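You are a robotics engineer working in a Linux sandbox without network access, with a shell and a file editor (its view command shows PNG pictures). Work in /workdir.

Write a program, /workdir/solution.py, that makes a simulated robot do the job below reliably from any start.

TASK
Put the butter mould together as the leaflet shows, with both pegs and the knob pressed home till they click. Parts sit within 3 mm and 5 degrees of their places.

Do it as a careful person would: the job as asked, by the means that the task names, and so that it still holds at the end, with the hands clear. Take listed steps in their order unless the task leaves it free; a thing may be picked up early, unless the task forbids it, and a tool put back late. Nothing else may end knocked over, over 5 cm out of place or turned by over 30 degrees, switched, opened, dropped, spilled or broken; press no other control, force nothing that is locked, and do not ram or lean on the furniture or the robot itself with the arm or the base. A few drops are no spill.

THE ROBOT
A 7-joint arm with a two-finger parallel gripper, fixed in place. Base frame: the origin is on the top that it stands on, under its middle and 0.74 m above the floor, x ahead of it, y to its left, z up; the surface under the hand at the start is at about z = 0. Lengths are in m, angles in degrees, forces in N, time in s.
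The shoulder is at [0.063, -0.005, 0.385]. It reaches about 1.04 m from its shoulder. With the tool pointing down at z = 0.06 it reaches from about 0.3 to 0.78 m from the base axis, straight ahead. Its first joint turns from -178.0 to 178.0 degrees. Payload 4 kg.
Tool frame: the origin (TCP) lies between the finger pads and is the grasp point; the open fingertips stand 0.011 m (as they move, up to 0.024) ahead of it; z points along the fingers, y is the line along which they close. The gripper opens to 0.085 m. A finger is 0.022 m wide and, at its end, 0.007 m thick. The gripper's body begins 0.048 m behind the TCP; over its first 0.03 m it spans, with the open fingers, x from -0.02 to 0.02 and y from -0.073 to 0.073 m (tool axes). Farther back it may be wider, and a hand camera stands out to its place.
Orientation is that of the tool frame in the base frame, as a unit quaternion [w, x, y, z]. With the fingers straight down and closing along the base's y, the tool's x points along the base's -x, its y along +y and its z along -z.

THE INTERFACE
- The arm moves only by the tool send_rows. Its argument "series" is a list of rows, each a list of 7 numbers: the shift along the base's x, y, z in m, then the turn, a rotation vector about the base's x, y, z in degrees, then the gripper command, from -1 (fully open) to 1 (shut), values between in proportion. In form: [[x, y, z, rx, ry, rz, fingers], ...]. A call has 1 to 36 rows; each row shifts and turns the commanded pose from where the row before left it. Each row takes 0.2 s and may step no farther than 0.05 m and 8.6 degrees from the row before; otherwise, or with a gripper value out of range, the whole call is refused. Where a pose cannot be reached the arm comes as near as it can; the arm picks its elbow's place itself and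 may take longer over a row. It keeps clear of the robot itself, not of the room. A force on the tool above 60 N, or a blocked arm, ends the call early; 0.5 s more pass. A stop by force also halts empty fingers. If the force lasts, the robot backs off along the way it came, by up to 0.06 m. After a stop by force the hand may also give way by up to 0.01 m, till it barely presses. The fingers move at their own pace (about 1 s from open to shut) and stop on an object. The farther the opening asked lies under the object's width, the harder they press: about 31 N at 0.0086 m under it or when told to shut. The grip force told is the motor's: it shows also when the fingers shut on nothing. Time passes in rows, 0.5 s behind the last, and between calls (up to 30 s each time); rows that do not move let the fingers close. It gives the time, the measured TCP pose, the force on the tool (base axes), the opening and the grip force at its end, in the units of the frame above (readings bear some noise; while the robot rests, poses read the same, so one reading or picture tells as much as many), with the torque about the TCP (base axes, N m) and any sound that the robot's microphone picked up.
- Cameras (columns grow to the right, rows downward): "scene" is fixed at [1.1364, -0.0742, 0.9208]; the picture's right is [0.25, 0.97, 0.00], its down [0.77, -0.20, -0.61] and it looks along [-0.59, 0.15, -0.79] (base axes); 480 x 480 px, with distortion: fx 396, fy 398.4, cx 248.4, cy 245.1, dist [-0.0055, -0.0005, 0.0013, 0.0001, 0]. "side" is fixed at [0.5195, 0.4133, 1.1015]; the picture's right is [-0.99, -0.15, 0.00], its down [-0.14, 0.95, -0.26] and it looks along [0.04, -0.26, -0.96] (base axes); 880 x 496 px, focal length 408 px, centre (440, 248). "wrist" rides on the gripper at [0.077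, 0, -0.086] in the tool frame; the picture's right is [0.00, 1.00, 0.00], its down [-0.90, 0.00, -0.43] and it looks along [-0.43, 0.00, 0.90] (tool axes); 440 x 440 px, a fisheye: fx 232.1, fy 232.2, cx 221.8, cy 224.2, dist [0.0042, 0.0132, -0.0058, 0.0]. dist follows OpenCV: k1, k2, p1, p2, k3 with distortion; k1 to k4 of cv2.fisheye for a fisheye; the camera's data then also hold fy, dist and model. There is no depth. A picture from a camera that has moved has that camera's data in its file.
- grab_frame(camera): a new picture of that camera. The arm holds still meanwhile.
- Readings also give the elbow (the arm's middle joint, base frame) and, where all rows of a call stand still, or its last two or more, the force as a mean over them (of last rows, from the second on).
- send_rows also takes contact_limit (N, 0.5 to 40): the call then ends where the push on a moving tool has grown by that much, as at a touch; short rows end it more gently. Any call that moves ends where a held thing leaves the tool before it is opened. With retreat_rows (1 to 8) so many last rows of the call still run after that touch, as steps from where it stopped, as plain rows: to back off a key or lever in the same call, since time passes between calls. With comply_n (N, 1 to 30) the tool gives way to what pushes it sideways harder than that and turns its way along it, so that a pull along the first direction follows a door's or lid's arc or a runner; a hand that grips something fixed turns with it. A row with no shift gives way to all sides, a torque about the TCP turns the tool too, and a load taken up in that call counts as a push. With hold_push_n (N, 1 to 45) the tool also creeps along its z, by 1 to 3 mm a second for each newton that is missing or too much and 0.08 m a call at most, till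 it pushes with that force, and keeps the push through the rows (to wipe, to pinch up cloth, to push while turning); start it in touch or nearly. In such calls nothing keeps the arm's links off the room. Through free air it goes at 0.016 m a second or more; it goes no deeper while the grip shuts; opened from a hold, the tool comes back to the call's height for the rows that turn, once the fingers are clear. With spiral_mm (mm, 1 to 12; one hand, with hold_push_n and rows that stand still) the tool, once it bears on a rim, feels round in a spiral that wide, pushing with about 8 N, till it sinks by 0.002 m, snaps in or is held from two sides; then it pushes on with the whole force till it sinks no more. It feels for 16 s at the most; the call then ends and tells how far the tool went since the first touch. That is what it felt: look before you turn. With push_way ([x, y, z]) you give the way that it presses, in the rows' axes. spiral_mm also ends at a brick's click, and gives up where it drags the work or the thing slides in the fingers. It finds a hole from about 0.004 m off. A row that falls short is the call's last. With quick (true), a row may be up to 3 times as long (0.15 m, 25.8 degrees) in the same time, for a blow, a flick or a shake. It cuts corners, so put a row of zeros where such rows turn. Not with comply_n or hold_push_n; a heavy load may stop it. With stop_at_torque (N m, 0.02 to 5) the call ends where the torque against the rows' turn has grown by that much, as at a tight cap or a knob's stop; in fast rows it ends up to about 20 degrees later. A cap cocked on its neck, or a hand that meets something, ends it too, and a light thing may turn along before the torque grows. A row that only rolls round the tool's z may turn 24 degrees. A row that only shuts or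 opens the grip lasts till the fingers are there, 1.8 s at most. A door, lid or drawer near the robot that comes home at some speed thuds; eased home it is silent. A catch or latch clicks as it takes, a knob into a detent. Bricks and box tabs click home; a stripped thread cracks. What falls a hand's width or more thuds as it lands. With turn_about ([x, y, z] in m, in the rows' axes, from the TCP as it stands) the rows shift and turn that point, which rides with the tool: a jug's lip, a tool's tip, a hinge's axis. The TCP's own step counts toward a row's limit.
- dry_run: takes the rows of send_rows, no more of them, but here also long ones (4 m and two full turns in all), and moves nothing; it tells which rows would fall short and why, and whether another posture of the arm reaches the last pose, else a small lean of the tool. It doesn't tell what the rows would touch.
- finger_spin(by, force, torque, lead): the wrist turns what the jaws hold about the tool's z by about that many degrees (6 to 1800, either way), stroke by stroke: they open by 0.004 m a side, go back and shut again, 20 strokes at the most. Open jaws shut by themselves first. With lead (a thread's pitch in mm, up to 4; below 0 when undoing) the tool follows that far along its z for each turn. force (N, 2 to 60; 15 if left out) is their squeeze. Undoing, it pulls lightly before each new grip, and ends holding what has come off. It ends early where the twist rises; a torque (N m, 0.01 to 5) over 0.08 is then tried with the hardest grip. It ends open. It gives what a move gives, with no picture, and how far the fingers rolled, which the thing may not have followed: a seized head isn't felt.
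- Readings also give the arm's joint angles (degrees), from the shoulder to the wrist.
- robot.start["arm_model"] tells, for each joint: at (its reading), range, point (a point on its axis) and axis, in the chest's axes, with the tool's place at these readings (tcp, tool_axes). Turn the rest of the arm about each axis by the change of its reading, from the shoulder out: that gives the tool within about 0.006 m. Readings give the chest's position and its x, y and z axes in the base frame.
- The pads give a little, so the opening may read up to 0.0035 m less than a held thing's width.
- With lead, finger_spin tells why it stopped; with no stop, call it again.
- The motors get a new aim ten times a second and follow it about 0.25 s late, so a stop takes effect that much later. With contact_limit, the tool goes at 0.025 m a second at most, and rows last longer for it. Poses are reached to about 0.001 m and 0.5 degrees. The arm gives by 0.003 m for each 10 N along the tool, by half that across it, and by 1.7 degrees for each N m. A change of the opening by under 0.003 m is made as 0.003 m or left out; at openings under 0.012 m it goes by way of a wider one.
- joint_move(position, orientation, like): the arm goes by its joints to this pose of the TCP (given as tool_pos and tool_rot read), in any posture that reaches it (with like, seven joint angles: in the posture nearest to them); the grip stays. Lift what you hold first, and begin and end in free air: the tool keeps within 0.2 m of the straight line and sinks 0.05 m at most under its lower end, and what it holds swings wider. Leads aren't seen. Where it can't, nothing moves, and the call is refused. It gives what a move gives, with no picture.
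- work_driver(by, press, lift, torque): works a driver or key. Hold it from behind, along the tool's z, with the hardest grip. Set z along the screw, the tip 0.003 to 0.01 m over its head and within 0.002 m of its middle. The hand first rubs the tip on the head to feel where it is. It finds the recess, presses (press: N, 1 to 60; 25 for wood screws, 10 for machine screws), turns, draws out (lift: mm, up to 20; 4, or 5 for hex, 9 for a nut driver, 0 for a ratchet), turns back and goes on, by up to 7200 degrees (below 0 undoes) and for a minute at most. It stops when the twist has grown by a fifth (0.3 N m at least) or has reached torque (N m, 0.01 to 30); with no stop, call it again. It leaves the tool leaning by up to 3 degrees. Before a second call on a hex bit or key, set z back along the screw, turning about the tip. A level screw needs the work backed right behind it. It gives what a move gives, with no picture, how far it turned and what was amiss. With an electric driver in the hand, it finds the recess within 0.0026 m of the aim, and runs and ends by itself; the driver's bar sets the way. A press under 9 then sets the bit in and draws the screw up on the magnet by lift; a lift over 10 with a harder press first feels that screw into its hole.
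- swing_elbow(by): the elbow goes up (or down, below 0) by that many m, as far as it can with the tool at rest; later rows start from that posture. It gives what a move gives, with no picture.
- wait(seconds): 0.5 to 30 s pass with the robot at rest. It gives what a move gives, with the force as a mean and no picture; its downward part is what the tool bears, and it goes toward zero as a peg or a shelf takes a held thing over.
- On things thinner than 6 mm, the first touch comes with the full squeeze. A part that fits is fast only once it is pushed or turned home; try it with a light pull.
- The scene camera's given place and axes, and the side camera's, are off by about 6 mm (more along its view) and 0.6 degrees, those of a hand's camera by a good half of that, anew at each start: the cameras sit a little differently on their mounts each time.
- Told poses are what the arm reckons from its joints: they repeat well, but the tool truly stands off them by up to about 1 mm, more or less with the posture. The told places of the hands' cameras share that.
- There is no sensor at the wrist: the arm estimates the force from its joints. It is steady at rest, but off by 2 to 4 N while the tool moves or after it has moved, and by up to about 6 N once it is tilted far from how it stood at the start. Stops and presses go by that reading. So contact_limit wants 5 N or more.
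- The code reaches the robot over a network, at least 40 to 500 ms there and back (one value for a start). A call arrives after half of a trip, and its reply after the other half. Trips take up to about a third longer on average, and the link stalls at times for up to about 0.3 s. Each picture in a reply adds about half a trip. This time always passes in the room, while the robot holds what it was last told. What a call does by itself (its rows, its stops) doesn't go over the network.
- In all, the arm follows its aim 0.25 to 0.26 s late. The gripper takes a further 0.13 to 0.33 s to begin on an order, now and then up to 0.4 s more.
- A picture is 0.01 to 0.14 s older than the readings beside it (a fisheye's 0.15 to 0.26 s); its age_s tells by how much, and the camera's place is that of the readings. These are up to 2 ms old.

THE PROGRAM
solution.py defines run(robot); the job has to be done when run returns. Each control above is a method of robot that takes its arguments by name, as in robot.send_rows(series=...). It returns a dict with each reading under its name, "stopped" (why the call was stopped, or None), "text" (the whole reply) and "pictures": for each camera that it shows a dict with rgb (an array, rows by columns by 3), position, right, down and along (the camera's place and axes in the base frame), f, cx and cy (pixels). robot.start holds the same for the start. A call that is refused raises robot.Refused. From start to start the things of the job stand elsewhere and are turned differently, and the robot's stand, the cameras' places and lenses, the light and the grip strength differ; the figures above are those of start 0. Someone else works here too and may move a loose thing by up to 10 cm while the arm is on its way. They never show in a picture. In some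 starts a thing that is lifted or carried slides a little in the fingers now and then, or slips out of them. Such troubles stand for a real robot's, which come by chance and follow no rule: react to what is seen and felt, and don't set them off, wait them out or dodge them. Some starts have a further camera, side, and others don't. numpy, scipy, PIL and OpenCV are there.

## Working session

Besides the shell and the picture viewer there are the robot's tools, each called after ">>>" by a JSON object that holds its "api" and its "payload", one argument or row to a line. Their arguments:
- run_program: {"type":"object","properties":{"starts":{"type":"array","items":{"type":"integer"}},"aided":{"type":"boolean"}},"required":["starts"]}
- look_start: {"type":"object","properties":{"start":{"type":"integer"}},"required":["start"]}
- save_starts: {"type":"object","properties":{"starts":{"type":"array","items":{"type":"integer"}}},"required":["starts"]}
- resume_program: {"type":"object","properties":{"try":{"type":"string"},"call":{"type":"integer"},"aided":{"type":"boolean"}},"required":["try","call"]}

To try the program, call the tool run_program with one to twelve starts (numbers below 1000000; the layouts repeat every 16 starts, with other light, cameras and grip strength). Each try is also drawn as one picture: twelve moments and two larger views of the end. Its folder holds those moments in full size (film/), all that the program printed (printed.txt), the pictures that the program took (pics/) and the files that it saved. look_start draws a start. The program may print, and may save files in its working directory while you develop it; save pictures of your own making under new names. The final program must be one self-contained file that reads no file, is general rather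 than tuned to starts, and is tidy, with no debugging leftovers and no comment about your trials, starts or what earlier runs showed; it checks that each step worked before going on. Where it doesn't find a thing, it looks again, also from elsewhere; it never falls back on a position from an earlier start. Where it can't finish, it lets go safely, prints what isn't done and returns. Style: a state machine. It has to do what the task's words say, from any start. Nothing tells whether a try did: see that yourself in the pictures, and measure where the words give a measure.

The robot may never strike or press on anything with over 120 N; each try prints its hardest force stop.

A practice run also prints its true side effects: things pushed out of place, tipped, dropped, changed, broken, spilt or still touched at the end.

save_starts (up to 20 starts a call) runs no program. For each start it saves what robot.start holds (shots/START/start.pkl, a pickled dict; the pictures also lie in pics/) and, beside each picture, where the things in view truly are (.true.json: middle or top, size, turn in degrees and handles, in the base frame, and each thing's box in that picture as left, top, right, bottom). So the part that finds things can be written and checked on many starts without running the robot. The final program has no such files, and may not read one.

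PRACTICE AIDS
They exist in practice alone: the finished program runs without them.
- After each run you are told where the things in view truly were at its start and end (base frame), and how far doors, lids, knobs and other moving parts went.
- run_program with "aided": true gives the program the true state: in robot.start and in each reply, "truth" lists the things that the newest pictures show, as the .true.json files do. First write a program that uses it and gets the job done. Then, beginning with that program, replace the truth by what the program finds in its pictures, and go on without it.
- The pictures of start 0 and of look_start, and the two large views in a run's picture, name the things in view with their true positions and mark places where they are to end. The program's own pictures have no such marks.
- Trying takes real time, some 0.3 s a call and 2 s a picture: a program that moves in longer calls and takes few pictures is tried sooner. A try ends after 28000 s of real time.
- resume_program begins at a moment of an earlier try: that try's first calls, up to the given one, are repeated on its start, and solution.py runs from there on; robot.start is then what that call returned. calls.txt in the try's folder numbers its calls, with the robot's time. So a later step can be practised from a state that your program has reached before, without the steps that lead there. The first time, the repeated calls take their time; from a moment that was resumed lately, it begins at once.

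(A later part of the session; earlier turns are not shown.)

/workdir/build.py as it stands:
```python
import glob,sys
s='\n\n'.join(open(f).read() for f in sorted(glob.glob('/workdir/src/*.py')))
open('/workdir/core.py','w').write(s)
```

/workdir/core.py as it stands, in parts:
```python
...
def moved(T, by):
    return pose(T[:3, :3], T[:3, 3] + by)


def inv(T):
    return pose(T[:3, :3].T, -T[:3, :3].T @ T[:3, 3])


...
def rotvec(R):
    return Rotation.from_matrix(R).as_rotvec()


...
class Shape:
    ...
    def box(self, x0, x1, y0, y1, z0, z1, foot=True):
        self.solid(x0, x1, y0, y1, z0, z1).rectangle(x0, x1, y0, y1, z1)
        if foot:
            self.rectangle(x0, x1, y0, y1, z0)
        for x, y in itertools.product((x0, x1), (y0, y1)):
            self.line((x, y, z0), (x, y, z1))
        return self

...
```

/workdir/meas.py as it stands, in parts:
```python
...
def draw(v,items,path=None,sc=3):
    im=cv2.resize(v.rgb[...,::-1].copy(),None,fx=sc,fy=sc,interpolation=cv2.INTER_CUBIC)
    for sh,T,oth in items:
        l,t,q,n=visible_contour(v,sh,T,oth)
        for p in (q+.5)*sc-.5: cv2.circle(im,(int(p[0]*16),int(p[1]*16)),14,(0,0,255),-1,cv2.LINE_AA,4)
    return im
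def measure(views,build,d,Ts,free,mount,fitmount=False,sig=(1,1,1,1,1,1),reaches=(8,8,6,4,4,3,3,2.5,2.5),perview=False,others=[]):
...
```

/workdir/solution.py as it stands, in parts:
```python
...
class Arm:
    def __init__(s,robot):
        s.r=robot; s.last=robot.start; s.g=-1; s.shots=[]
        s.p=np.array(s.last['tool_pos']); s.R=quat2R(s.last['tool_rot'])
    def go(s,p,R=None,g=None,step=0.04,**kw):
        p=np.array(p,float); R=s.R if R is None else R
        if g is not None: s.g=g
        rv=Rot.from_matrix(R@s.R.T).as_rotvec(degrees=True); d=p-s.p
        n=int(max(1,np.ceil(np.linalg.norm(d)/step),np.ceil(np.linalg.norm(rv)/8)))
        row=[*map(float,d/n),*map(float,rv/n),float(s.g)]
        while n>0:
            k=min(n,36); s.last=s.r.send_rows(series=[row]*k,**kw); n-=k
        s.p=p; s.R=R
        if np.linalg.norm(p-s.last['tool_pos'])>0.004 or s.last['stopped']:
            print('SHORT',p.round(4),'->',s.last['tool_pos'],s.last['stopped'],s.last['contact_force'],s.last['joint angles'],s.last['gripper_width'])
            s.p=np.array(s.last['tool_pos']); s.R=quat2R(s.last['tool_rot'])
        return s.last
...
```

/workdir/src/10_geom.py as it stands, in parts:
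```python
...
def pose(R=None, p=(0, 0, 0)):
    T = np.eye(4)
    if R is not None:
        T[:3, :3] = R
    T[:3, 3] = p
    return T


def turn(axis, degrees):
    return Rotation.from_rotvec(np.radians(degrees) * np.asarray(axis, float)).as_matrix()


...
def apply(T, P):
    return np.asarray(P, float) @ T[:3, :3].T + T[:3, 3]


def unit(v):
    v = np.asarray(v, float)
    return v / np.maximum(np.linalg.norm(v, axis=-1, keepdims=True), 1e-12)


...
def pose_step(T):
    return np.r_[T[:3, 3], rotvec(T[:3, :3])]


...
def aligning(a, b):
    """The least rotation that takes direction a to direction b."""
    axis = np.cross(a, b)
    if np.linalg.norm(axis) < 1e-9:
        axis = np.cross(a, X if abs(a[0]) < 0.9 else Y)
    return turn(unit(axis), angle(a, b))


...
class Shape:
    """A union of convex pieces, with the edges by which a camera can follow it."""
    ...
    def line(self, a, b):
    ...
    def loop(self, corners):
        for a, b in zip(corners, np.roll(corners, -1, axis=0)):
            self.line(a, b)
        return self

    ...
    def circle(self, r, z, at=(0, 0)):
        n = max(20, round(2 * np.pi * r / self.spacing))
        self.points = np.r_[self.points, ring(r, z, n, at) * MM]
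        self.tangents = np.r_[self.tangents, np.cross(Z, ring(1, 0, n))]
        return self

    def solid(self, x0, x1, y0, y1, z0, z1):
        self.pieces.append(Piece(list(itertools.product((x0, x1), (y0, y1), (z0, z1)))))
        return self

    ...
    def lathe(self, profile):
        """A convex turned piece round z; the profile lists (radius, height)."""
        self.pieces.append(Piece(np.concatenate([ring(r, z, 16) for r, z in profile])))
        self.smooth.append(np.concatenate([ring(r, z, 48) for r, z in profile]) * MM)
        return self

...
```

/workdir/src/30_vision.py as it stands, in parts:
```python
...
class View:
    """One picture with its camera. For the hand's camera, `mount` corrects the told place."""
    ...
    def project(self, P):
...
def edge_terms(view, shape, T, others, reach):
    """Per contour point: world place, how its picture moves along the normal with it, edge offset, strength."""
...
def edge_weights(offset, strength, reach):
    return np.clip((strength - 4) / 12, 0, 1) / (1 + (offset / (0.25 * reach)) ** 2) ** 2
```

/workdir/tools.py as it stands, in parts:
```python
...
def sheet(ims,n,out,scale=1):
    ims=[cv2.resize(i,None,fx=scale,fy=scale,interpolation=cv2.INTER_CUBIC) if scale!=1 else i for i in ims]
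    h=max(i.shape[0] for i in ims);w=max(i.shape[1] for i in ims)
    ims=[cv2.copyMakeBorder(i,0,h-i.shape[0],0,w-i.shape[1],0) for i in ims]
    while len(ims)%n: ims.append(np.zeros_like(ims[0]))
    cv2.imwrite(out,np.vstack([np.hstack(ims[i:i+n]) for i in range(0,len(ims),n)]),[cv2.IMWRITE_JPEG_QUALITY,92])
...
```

View /workdir/v/a.jpg

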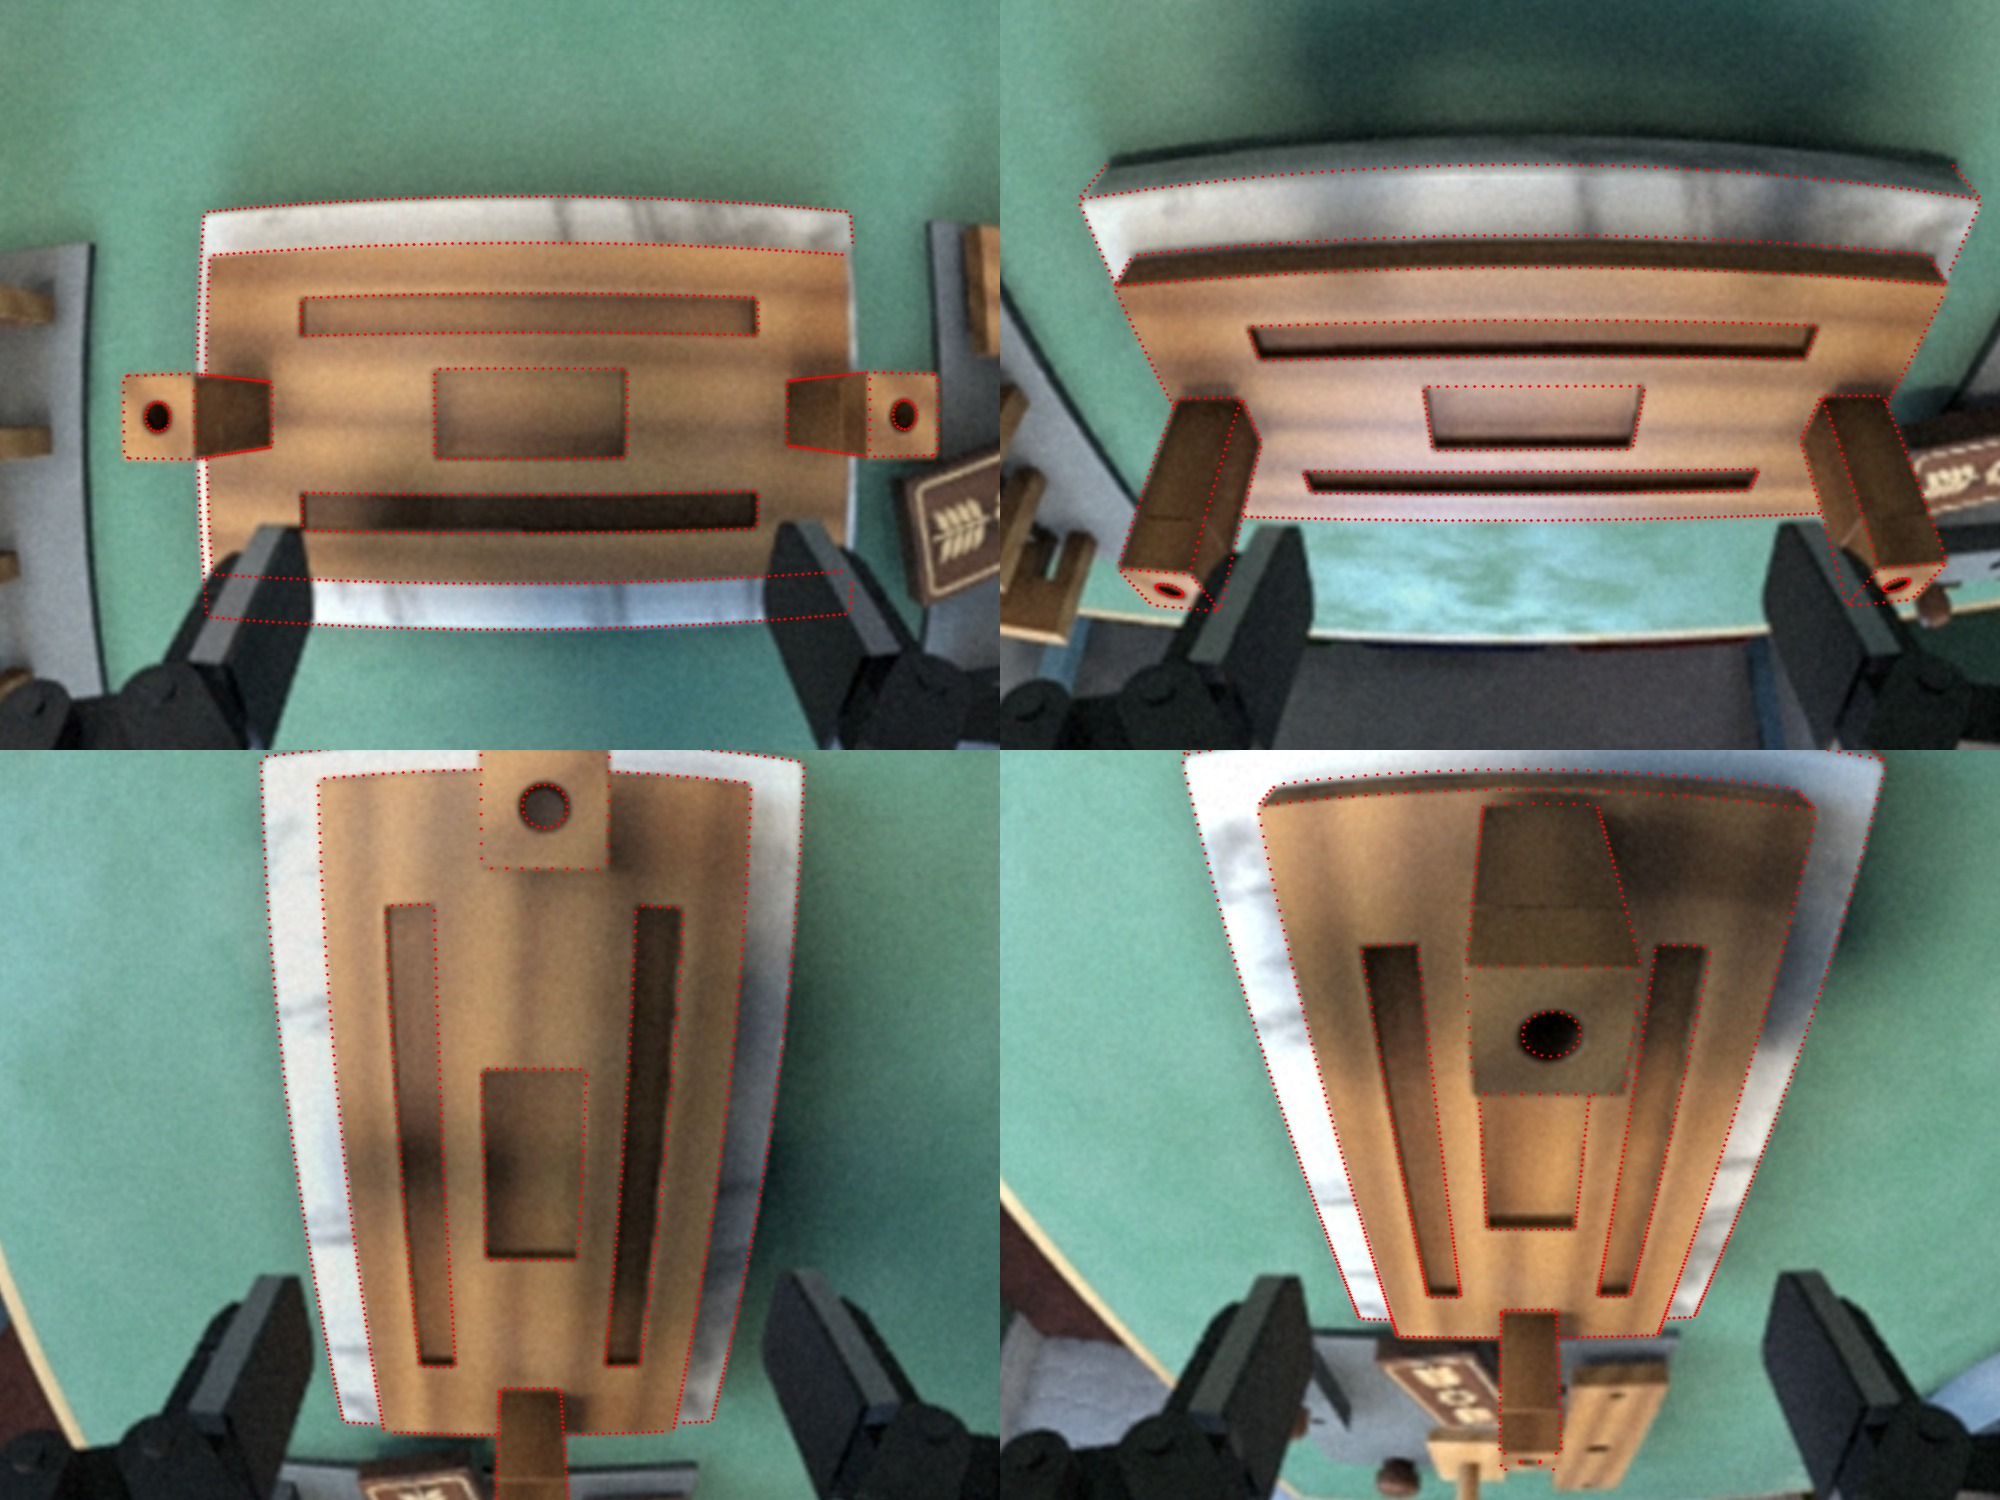

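```bash
cd /workdir; cat > meas2.py <<'E'
from meas import *
S=pickle.load(open('runs/005_start0/shots.pkl','rb'))
V=[View(s[1]) for s in S[:9]]
d=dict(mx=120,my=75,mz=20,px=110,py=55,pz=32,rx=30.5,ry=14.5,gx=75.5,g0=26,g1=39,ox=97,ow=11,oy=11,oz=90,hr=4.3,hx=97)
T=pose(turn(Z,135),(0.516,0.092,0))
d,Ts,mount=measure(V,base,d,[T],[k for k in d if k not in('oz','px','py')],np.eye(4),True,sig=(1,1,1,1,1,1),reaches=(10,8,8,8,6,6,4,4,3,3,2.5,2.5))
pickle.dump(mount,open('mount0.pkl','wb'))
for v in V:
    measure([v],base,d,Ts,[],mount,reaches=(3,3,2.5,2.5)) if 0 else None
import io,contextlib
for v in V:
    with contextlib.redirect_stdout(io.StringIO()): _,U,_=measure([v],base,d,Ts,[],mount,reaches=(3,3,2.5,2.5))
    e=pose_step(inv(Ts[0])@U[0]); print((e[:3]*1e3).round(2),np.degrees(e[3:]).round(2))
def wall(L,H,n0,n1,nd,t,up):
    s=Shape()
    o=[(-L,0),(L,0),(L,H),(n1,H),(n1,H-nd),(n0,H-nd),(n0,H),(-n0,H),(-n0,H-nd),(-n1,H-nd),(-n1,H),(-L,H)]
    f=(lambda z:z) if up else (lambda z:H-z)
    for y in (-t,t): s.loop([(x,y,f(z)) for x,z in o])
    for x,z in o: s.line((x,-t,f(z)),(x,t,f(z)))
    s.solid(-L,L,-t,t,f(0),f(H-nd)).solid(-n0,n0,-t,t,0,H).solid(n1,L,-t,t,0,H).solid(-L,-n1,-t,t,0,H)
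    return s
V=[View(s[1]) for s in S[9:16]]
lw=lambda d:wall(d['L'],d['H'],d['n0'],d['n1'],d['nd'],d['t'],True)
sw=lambda d:wall(d['L'],d['H'],d['n0'],d['n1'],d['nd'],d['t'],False)
dl=dict(L=75,H=64,n0=50.5,n1=63.5,nd=29,t=6); ds=dict(L=52,H=58,n0=26,n1=39,nd=29,t=6)
TL=[pose(turn(Z,134),(x,y,.008)) for x,y in ((.676,-.13),(.714,-.093))]
TS=[pose(turn(Z,134),(x,y,.008)) for x,y in ((.753,-.055),(.792,-.017))]
dl,TL,_=measure(V,lw,dl,TL,['L','n0','n1','nd','t'],mount,reaches=(5,5,5,4,4,3,3,2.5,2.5),others=[(sw(ds),T,0) for T in TS])
ds,TS,_=measure(V,sw,ds,TS,['L','n0','n1','nd','t'],mount,reaches=(5,5,5,4,4,3,3,2.5,2.5),others=[(lw(dl),T,0) for T in TL])
def rack(d):
    s=Shape(); s.box(-d['a'],d['a'],-d['b'],d['b'],0,d['h'],foot=False); return s
al=[(lw(dl),T,0) for T in TL]+[(sw(ds),T,0) for T in TS]
dr,TR,_=measure(V,rack,dict(a=90,b=110,h=8),[pose(turn(Z,134),(.734,-.074,0))],['a','b'],mount,reaches=(5,5,5,4,4,3,3,2.5,2.5),others=al)
it=[(a,b,[x for x in al if x[1] is not b]) for a,b,_ in al]+[(rack(dr),TR[0],al)]
tools.sheet([draw(V[i],it)[200:1000,150:1150] for i in (0,1,5,6)],2,'v/a.jpg')
E
time python3 meas2.py
```

```text
n 7978 rms 0.268 inl 0.93
{'mx': 120.02, 'my': 75.1, 'mz': 18.62, 'px': 110, 'py': 55, 'pz': 31.91, 'rx': 30.71, 'ry': 14.25, 'gx': 75.47, 'g0': 25.76, 'g1': 38.34, 'ox': 96.28, 'ow': 10.83, 'oy': 10.75, 'oz': 90, 'hr': 3.78, 'hx': 96.33}
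  pos [516.05  92.99  -1.11] yaw 135.09 z [-2.0e-04 -1.1e-03  1.0e+00]
mount [-4.89  1.86 -2.43] [-0.262  0.18   0.203]
[-0.35 -0.14 -0.32] [-0.01 -0.3   0.01]
[-0.21  0.25  0.1 ] [ 0.13 -0.28  0.18]
[ 0.13 -0.06  0.12] [-0.16 -0.07  0.06]
[ 0.08  0.03 -0.46] [ 0.06 -0.01  0.04]
[-0.05  0.1   0.03] [ 0.13 -0.11  0.02]
[ 0.09 -0.    0.16] [-0.05 -0.05 -0.01]
[ 0.05 -0.07  0.36] [-0.01  0.3  -0.03]
[ 0.06  0.04 -0.22] [-0.1   0.13  0.06]
[-0.06 -0.08  0.22] [0.13 0.02 0.02]
n 3410 rms 0.303 inl 0.88
{'L': 74.62, 'H': 64, 'n0': 49.43, 'n1': 62.64, 'nd': 29.49, 't': 5.93}
  pos [ 675.76 -129.77    6.7 ] yaw 134.58 z [0.0027 0.0061 1.    ]
  pos [714.56 -91.61   6.58] yaw 134.51 z [-4.7e-03 -7.0e-04  1.0e+00]
n 2438 rms 0.276 inl 0.89
{'L': 51.37, 'H': 58, 'n0': 25.16, 'n1': 38.85, 'nd': 30.2, 't': 6.0}
  pos [753.09 -53.79   6.49] yaw 134.68 z [-0.001   0.0021  1.    ]
  pos [791.56 -15.51   6.45] yaw 134.6 z [-0.0026 -0.0018  1.    ]
n 1337 rms 0.266 inl 0.91
{'a': 88.92, 'b': 109.78, 'h': 8}
  pos [733.68 -72.42  -2.31] yaw 134.55 z [-0.0016  0.0018  1.    ]
real	0m6.795s
user	0m9.305s
sys	0m0.148s
```

View /workdir/v/a.jpg

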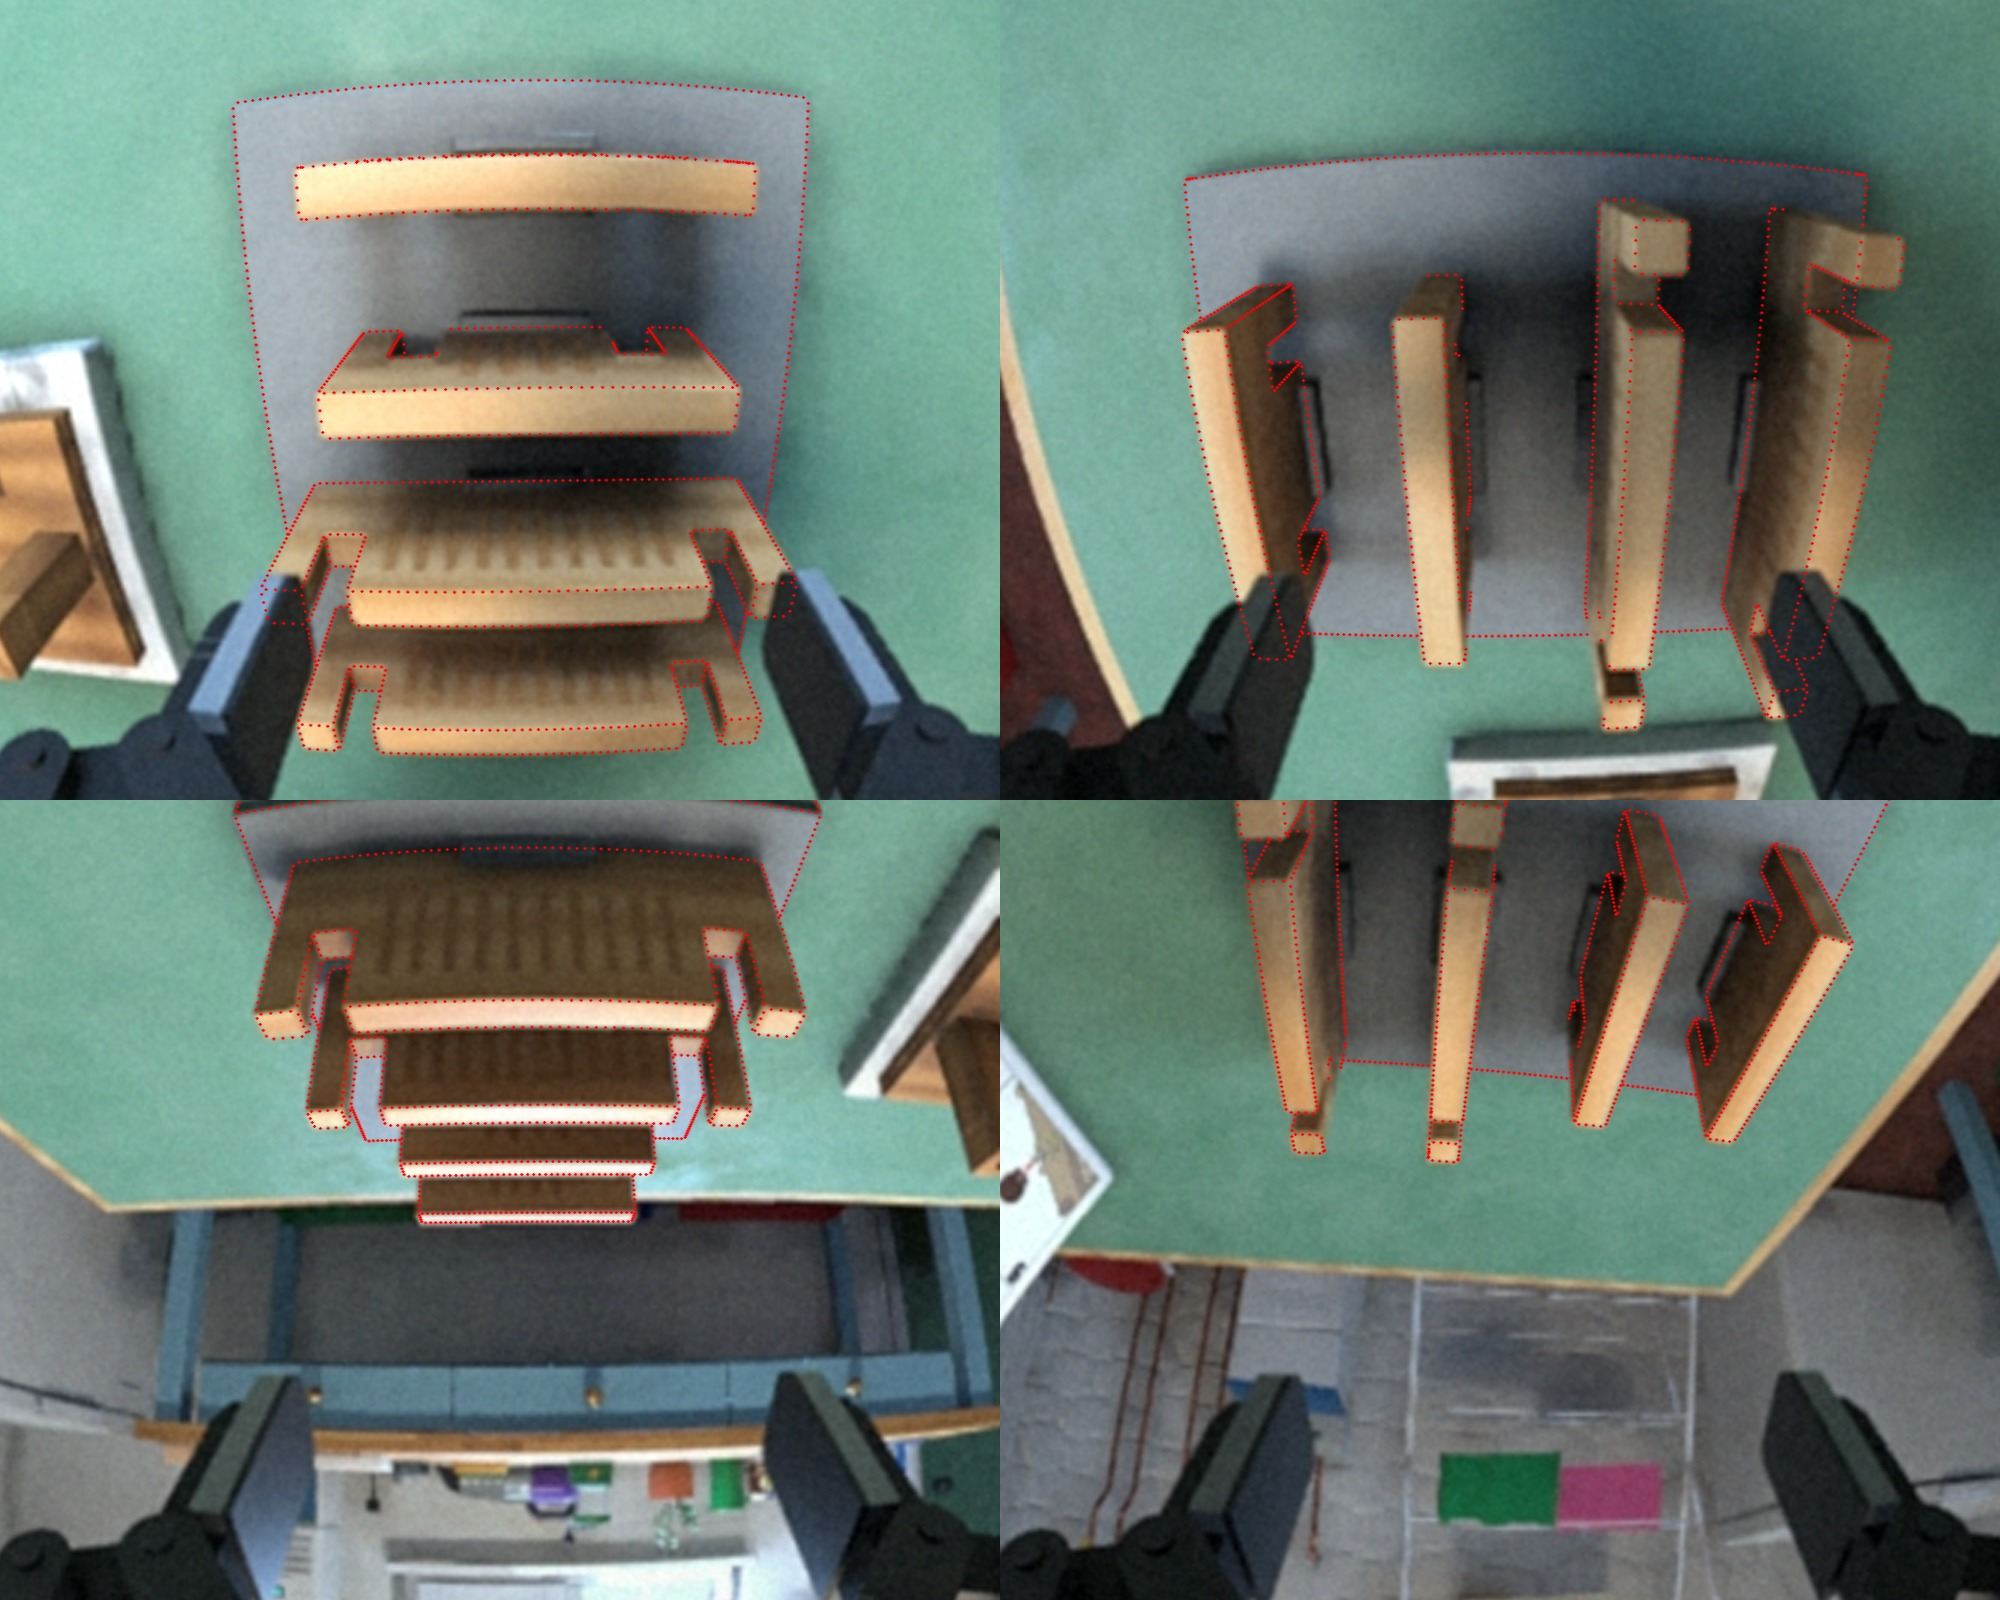

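```bash
cd /workdir; cat > meas3.py <<'E'
from meas import *
S=pickle.load(open('runs/005_start0/shots.pkl','rb'))
V=[View(s[1]) for s in S[:9]]
d={'mx': 120.02, 'my': 75.1, 'mz': 18.62, 'px': 110, 'py': 55, 'pz': 32, 'rx': 30.71, 'ry': 14.25, 'gx': 75.47, 'g0': 25.76, 'g1': 38.34, 'ox': 96, 'ow': 10.83, 'oy': 10.75, 'oz': 90, 'hr': 3.78, 'hx': 96}
d,Ts,mount=measure(V,base,d,[pose(turn(Z,135),(0.516,0.093,0))],[k for k in d if k not in('oz','ox','hx')],pickle.load(open('mount0.pkl','rb')),True,reaches=(4,4,3,3,2.5,2.5))
pickle.dump(mount,open('mount0.pkl','wb'))
S=pickle.load(open('runs/006_start0/shots.pkl','rb'))
VV=lambda j:[View(S[k*14+j*2+e][1]) for k in range(3) for e in range(2)]
R=(6,5,5,4,4,3,3,2.5,2.5); out=[]
def show(V,sh,T,w,idx=(0,1,3,5)):
    for i in idx:
        im=draw(V[i],[(sh,T,[])],sc=6); c=((V[i].project(apply(T,sh.pieces[0].centre))+.5)*6).astype(int)
        im=cv2.copyMakeBorder(im,w,w,w,w,0)
        out.append(cv2.resize(im[c[1]:c[1]+2*w,c[0]:c[0]+2*w],(480,480),interpolation=cv2.INTER_AREA))
def block(d): return Shape().box(-d['a'],d['a'],-d['b'],d['b'],d['z0'],20)
V=VV(0); d,T,_=measure(V,block,dict(a=49.5,b=25.5,z0=6),[pose(turn(Z,-30),(.407,.2525,.007))],['a','b','z0'],mount,reaches=(3,3,3,2.5,2.5,2,2)); show(V,block(d),T[0],520)
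def peg(d): return Shape(2).lathe([(d['r0'],0),(d['r'],2),(d['r'],26)]).lathe([(d['R']-.6,d['s']),(d['R'],d['s']+.6),(d['R'],d['c']),((d['R']+d['t'])/2+.7,(d['c']+d['H'])/2+.5),(d['t'],d['H'])])
dp=dict(r0=2.8,r=4,R=9,s=25,c=40,t=5.5,H=45)
V=VV(3); a=np.array([np.cos(np.radians(-47+90)),np.sin(np.radians(-47+90)),0]); 
for sg in (1,):
    ax=np.array([-.66,.75,0]) if 0 else None
import json
# axis from pictures
best=None
for h in range(0,360,15):
    ax=np.array([np.cos(np.radians(h)),np.sin(np.radians(h)),0]); T0=pose(aligning(Z,ax),np.array([.422,.433,.008])-ax*.0225)
    sc=0
    for v in V:
        v.mount=mount; P,g,o,st=edge_terms(v,peg(dp),T0,[],3); sc+=edge_weights(o,st,3).sum()
    if best is None or sc>best[0]: best=(sc,T0)
d,T,_=measure(V,peg,dp,[best[1]],['r0','r','R','s','c','t','H'],mount,reaches=R,sig=(1,1,1,1,1,1e-3)); show(V,peg(d),T[0],260)
def collar(d): 
    s=Shape(2).lathe([(d['R']-.7,0),(d['R'],.7),(d['R'],d['H']-.7),(d['R']-.7,d['H'])]); s.circle(d['r'],d['H']); return s
V=VV(2); d,T,_=measure(V,collar,dict(R=16,r=8.6,H=12),[pose(aligning(Z,unit([.25,.25,.93])),(.4695,.375,.005))],['R','r','H'],mount,reaches=R,sig=(1,1,1,1,1,1e-3)); show(V,collar(d),T[0],220)
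def knob(d): return Shape(2).lathe([(d['f'],0),(d['f'],d['h0']),(d['f']-1.5,d['h0']+1)]).lathe([(d['n'],6),(d['m'],12),(d['R'],d['h1']),(d['R'],d['h2']),(d['q'],26),(8,d['H']-.5),(1,d['H'])])
V=VV(4); dk=dict(f=12,h0=2.5,n=11,m=15.5,R=18,h1=18,h2=22,q=15,H=29)
d,T,_=measure(V,knob,dk,[pose(None,(.311,.437,.007))],['m','R','h1','h2','q','H','f'],mount,reaches=R,sig=(1,1,1,1e-4,1e-4,1e-4)); show(V,knob(d),T[0],240)
sheet=tools.sheet; sheet(out,4,'v/a.jpg'); out.clear()
def plunger(d): return Shape().box(-d['a'],d['a'],-d['b'],d['b'],0,d['h']).lathe([(d['r'],d['h']),(d['r'],d['s']-1),(d['r']-1,d['s'])]).lathe([(d['q'],d['s']),(d['q'],d['H']-1),(d['q']-1,d['H'])])
V=VV(5); d,T,_=measure(V,plunger,dict(a=49.5,b=25.5,h=10,r=8,s=75,q=5,H=87),[pose(turn(Z,135),(.299,.367,.007))],['a','b','h','r','s','q','H'],mount,reaches=R); show(V,plunger(d),T[0],620)
def yoke(d): return Shape().box(-d['a'],d['a'],-d['b'],d['b'],0,12).circle(d['R'],12).circle(d['r'],12,(d['x'],0)).circle(d['r'],12,(-d['x'],0))
V=VV(6); d,T,_=measure(V,yoke,dict(a=110,b=25,R=8.6,r=4.5,x=96),[pose(turn(Z,135),(.281,.261,.015))],['a','b','R','r','x'],mount,reaches=R); show(V,yoke(d),T[0],900)
def board(d): return Shape().box(-d['a'],d['a'],-d['b'],d['b'],0,8,foot=False).box(d['x0'],d['x1'],d['y0'],d['y1'],8,d['h'],foot=False).circle(d['r'],d['h'],(d['h0'],d['hy'])).circle(d['r'],d['h'],(d['h1'],d['hy']))
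V=VV(1)+VV(2)+VV(3)+VV(0); V0=[View(s[1],mount) for s in pickle.load(open('runs/005_start0/shots.pkl','rb'))[16::5]]
d,T,_=measure(V+V0,board,dict(a=120,b=120,x0=-105,x1=-25,y0=-100,y1=-70,h=26,r=4.6,h0=-90,h1=-40,hy=-85),[pose(turn(Z,135),(.343,.323,-.001))],['a','b','x0','x1','y0','y1','h','r','h0','h1','hy'],mount,reaches=(8,8,8,8,6,6)+R); show(V,board(d),T[0],1000,(0,6,8,10))
sheet(out,4,'v/b.jpg')
E
time python3 meas3.py
```

```text
n 7903 rms 0.269 inl 0.93
{'mx': 119.67, 'my': 74.88, 'mz': 18.82, 'px': 109.75, 'py': 54.82, 'pz': 32.08, 'rx': 30.62, 'ry': 14.21, 'gx': 75.24, 'g0': 25.69, 'g1': 38.23, 'ox': 96, 'ow': 10.81, 'oy': 10.72, 'oz': 90, 'hr': 3.77, 'hx': 96}
  pos [516.06  92.99  -1.24] yaw 135.1 z [-3.0e-04 -1.2e-03  1.0e+00]
mount [-4.88  1.85 -1.84] [-0.266  0.18   0.189]
n 1013 rms 0.264 inl 0.84
{'a': 49.29, 'b': 25.31, 'z0': 7.54}
  pos [406.96 252.34   5.81] yaw -30.15 z [0.0074 0.0152 0.9999]
n 582 rms 0.271 inl 0.91
{'r0': 2.58, 'r': 4.06, 'R': 9.05, 's': 27.36, 'c': 38.19, 't': 5.32, 'H': 44.62}
  pos [436.92 416.77   7.72] yaw 44.01 z [-0.698   0.7161  0.0046]
n 652 rms 0.294 inl 0.86
{'R': 15.8, 'r': 8.5, 'H': 12.43}
  pos [468.8  374.98   4.09] yaw -1.81 z [0.2436 0.2452 0.9384]
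n 660 rms 0.275 inl 0.88
{'f': 12.4, 'h0': 2.5, 'n': 11, 'm': 16.81, 'R': 17.62, 'h1': 17.69, 'h2': 23.67, 'q': 14.98, 'H': 28.98}
  pos [310.78 436.34   6.77] yaw -0.0 z [ 0. -0.  1.]
n 1317 rms 0.265 inl 0.85
{'a': 49.26, 'b': 25.22, 'h': 10.42, 'r': 7.85, 's': 75.05, 'q': 5.08, 'H': 85.81}
  pos [298.73 366.63   8.21] yaw 135.17 z [ 0.0024 -0.0012  1.    ]
n 1688 rms 0.227 inl 0.92
{'a': 109.9, 'b': 25.13, 'R': 7.98, 'r': 3.85, 'x': 95.89}
  pos [280.35 260.38  15.21] yaw 135.14 z [8.e-04 3.e-04 1.e+00]
n 9522 rms 0.331 inl 0.79
{'a': 119.13, 'b': 119.5, 'x0': -109.43, 'x1': -19.86, 'y0': -99.64, 'y1': -69.56, 'h': 26.99, 'r': 4.53, 'h0': -89.65, 'h1': -39.58, 'hy': -84.43}
  pos [343.16 322.41  -1.95] yaw 135.16 z [3.3e-03 9.0e-04 1.0e+00]
real	0m10.450s
user	0m11.991s
sys	0m0.469s
```

View /workdir/v/a.jpg

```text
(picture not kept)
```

View /workdir/v/b.jpg

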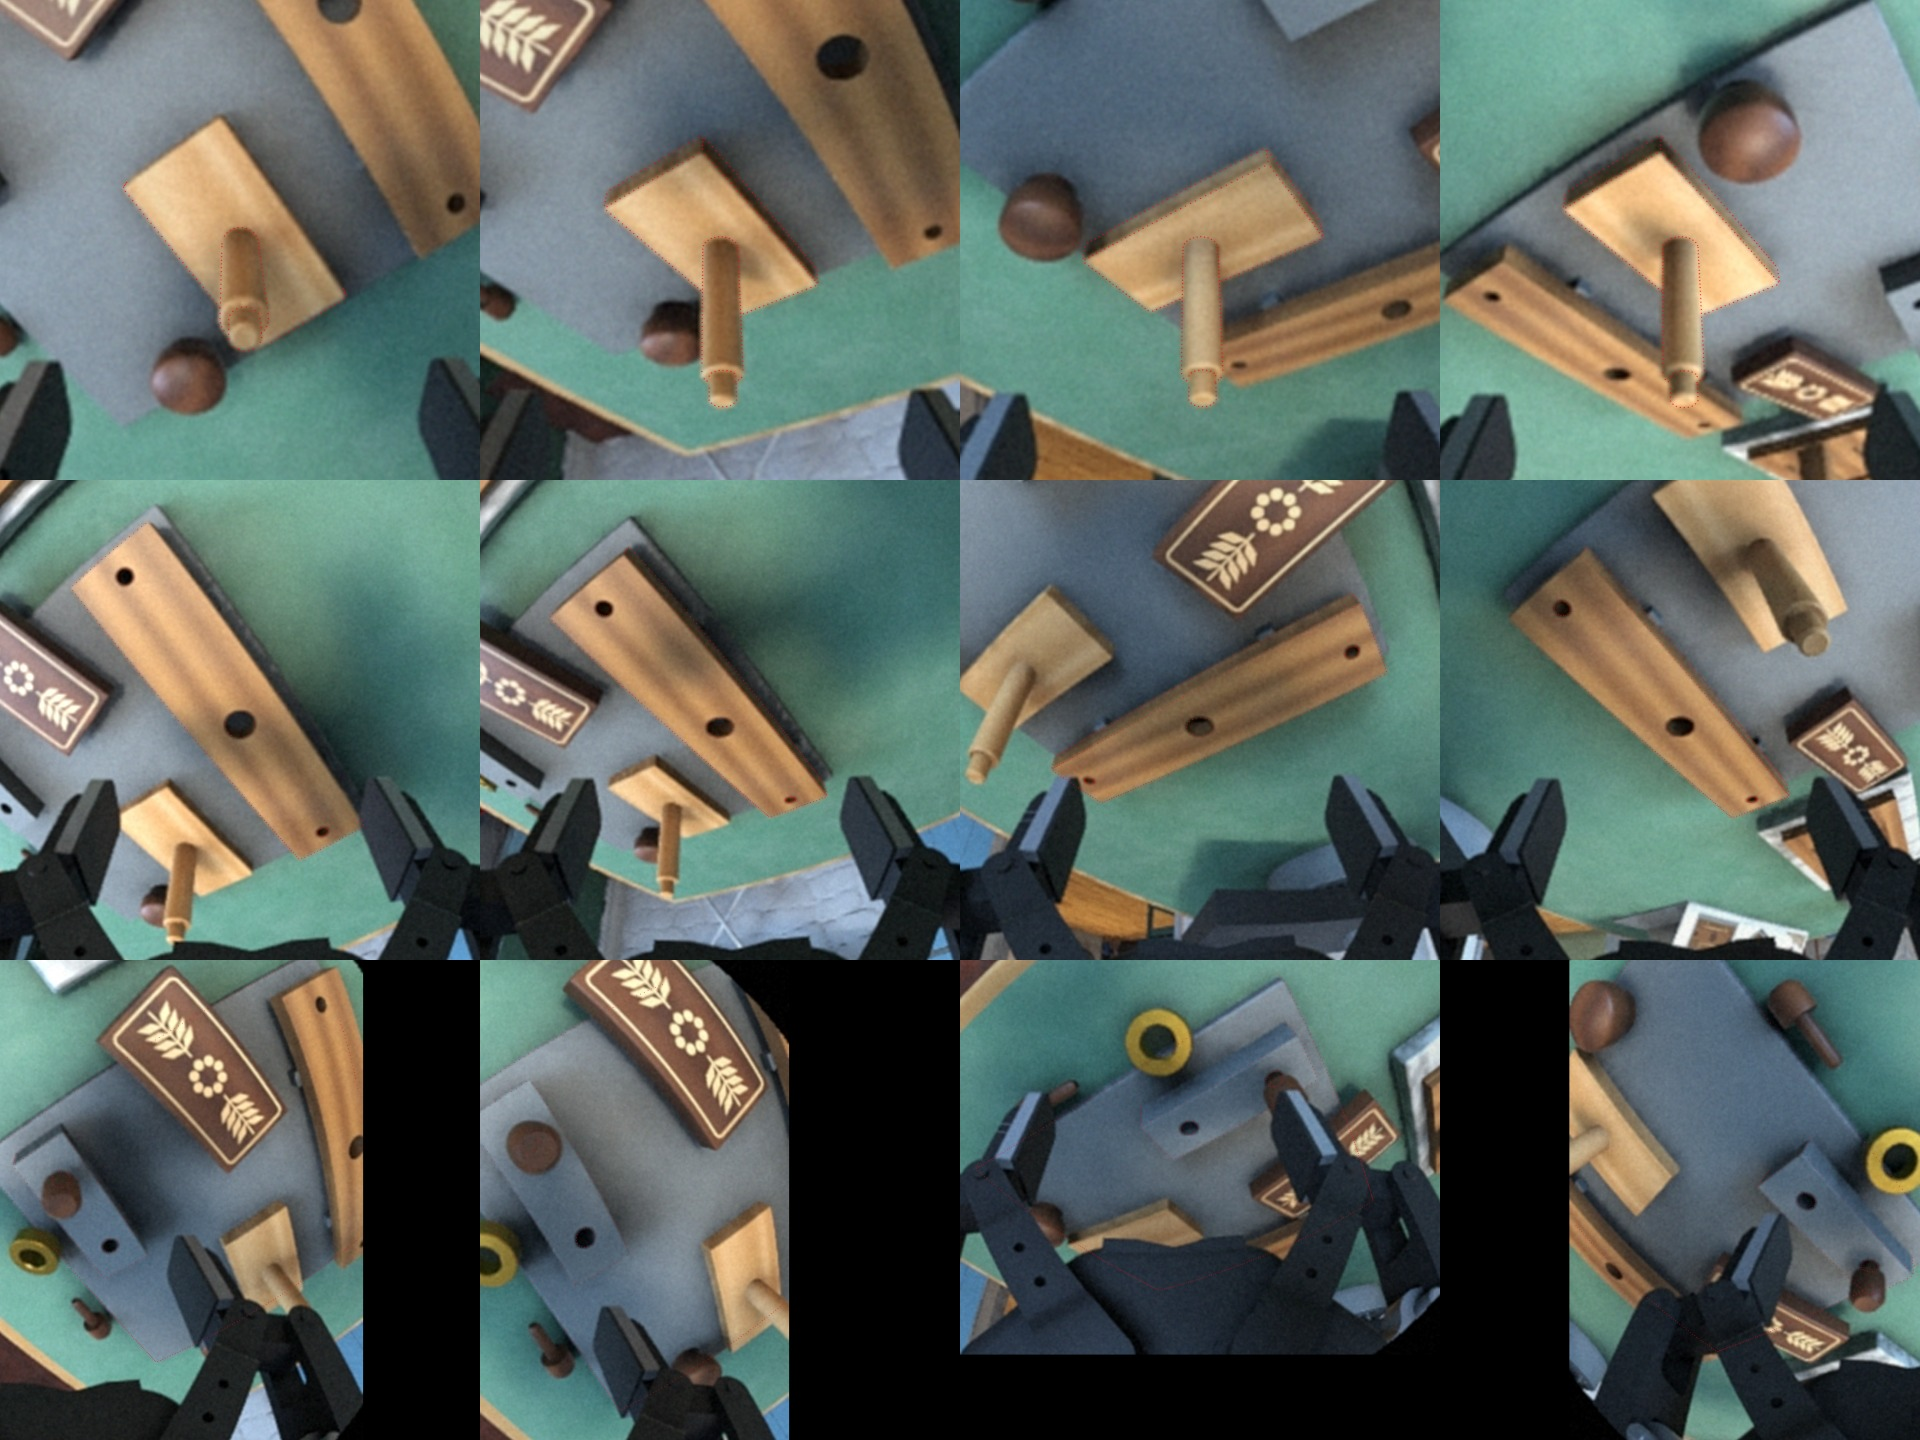

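```bash
cd /workdir; cat > src/40_arm.py <<'E'
# ---------------------------------------------------------------- the arm

def tool_pose(p, yaw, pitch=0.0):
    """Fingers down, the camera looking toward heading `yaw`; `pitch` swings the fingers that way."""
    return pose(turn(Z, yaw) @ turn(Y, 180 - pitch), p)


class Kinematics:
    """Shoulder-elbow-wrist model of the arm, good enough to choose postures."""

    def __init__(self, start):
        model = start["arm_model"]
        points = np.array(model["point"]) + start["chest position"]
        self.shoulder = np.r_[points[0, :2], points[1, 2]]
        self.upper = np.linalg.norm(points[3] - points[1])
        self.fore = np.linalg.norm(points[5] - points[3])
        self.hand = np.linalg.norm(np.array(model["tcp"]) - model["point"][5])
        self.range = np.array(model["range"], float)

    def solve(self, T, swivel=0.0):
        """Joint angles with the elbow swung by `swivel` from upright, and the elbow's and wrist's places."""
        wrist = T[:3, 3] - self.hand * T[:3, 2]
        span = np.linalg.norm(wrist - self.shoulder)
        bend = (span ** 2 - self.upper ** 2 - self.fore ** 2) / (2 * self.upper * self.fore)
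        if abs(bend) >= 1:
            return None
        line = (wrist - self.shoulder) / span
        normal = turn(line, swivel) @ unit(np.cross(Z, line))
        lift = np.arccos((self.upper ** 2 + span ** 2 - self.fore ** 2) / (2 * self.upper * span))
        up = turn(normal, -np.degrees(lift)) @ line
        R = np.c_[np.cross(normal, up), normal, up]
        q4 = np.degrees(np.arccos(bend))
        q1, q2, q3 = self.euler(R)
        q5, q6, q7 = self.euler((R @ turn(Y, q4)).T @ T[:3, :3] @ np.diag([-1.0, -1, 1]))
        return np.array([q1, q2, -q3, q4, -q5, q6, -q7]), self.shoulder + self.upper * up, wrist

    @staticmethod
    def euler(R):
        return np.degrees([np.arctan2(R[1, 2], R[0, 2]), np.arccos(np.clip(R[2, 2], -1, 1)),
                           np.arctan2(R[2, 1], -R[2, 0])])

    def posture(self, T):
        """(strain, joint angles) of the easiest posture for this tool pose; strain is inf where there is none."""
        best = (np.inf, None)
        for swivel in (0, 15, -15, 30, -30):
            found = self.solve(T, swivel)
            if found is None:
                break
            q = found[0]
            room = np.minimum(q - self.range[:, 0], self.range[:, 1] - q)
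            slack = np.r_[room - (10, 5, 10, 3, 25, 6, 8), q[3] - 22, q[5] - 14]
            if slack.min() > 0:
                easy = np.array([15, 15, 15, 6, 40, 12, 20, 25, 20])
                strain = (np.clip(1 - slack / easy, 0, 1) ** 2).sum() + (swivel / 30) ** 2
                if strain < best[0]:
                    best = (strain, q)
                if strain < 0.25:
                    break
        return best
E
python3 build.py
cat > exp1.py <<'E'
def R2quat(R):
    q=Rotation.from_matrix(R).as_quat(); return [float(q[3]),float(q[0]),float(q[1]),float(q[2])]
def run(robot):
    import pickle
    K=Kinematics(robot.start); print(K.shoulder,K.upper,K.fore,K.hand)
    def meas(r): q=r['tool_rot']; return pose(Rotation.from_quat([q[1],q[2],q[3],q[0]]).as_matrix(),r['tool_pos'])
    def rep(tag,r,T):
        M=meas(r); print(tag,r['time_s'],((M[:3,3]-T[:3,3])*1e3).round(2),np.degrees(rotvec(M[:3,:3]@T[:3,:3].T)).round(2),r['contact_force'],r['joint angles'],r['stopped']); return M
    shots=[]
    def jm(T):
        s,q=K.posture(T); print('plan',round(s,2),q.round(0))
        r=robot.joint_move(position=[float(x) for x in T[:3,3]],orientation=R2quat(T[:3,:3]),like=[float(x) for x in q]); rep('jm',r,T); return r
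    def corr(r,T,g=-1):
        M=meas(r); r=robot.send_rows(series=[[*map(float,T[:3,3]-M[:3,3]),*map(float,np.degrees(rotvec(T[:3,:3]@M[:3,:3].T))),g]]); rep(' corr',r,T); return r
    for T in (tool_pose((.5,.1,.25),135),tool_pose((.78,-.1,.2),315,20),tool_pose((.45,.16,.2),135,-45)):
        r=jm(T)
        if T[0,3]==.5: print(r['text'])
        r=robot.grab_frame(camera='wrist'); 
        if T[0,3]==.5: print(r['text'],r.keys())
        r=robot.wait(seconds=0.5); rep(' wait',r,T)
        r=robot.wait(seconds=0.5); rep(' wait',r,T)
        for i in range(3): r=corr(r,T)
        U=moved(T,(0,0,-.02)); r=corr(r,U); r=corr(r,U)
        U=moved(U,(.0005,0,0)); r=corr(r,U);r=corr(r,U)
        U=moved(U,(0,0,-.02)); M=meas(r); r=robot.send_rows(series=[[0,0,-.02,0,0,0,-1]],contact_limit=8); rep(' cl',r,U)
    for yaw in (90,180):
      T=tool_pose((.72,-.05,.35),yaw); r=jm(T)
      for g in (-1,-.2,.4,.7,1):
        r=robot.send_rows(series=[[0,0,0,0,0,0,g]]); print(g,r['gripper_width'],r['grasp_force'],r['time_s'])
        if g in (-1,.4,1) or yaw==90: shots.append((meas(r),r['gripper_width'],{c:robot.grab_frame(camera=c)['pictures'][c] for c in (('wrist','scene') if yaw==90 else ('scene',))}))
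    pickle.dump(shots,open('shots.pkl','wb'))
E
cat core.py exp1.py > solution.py
```

```text
(no output)
```

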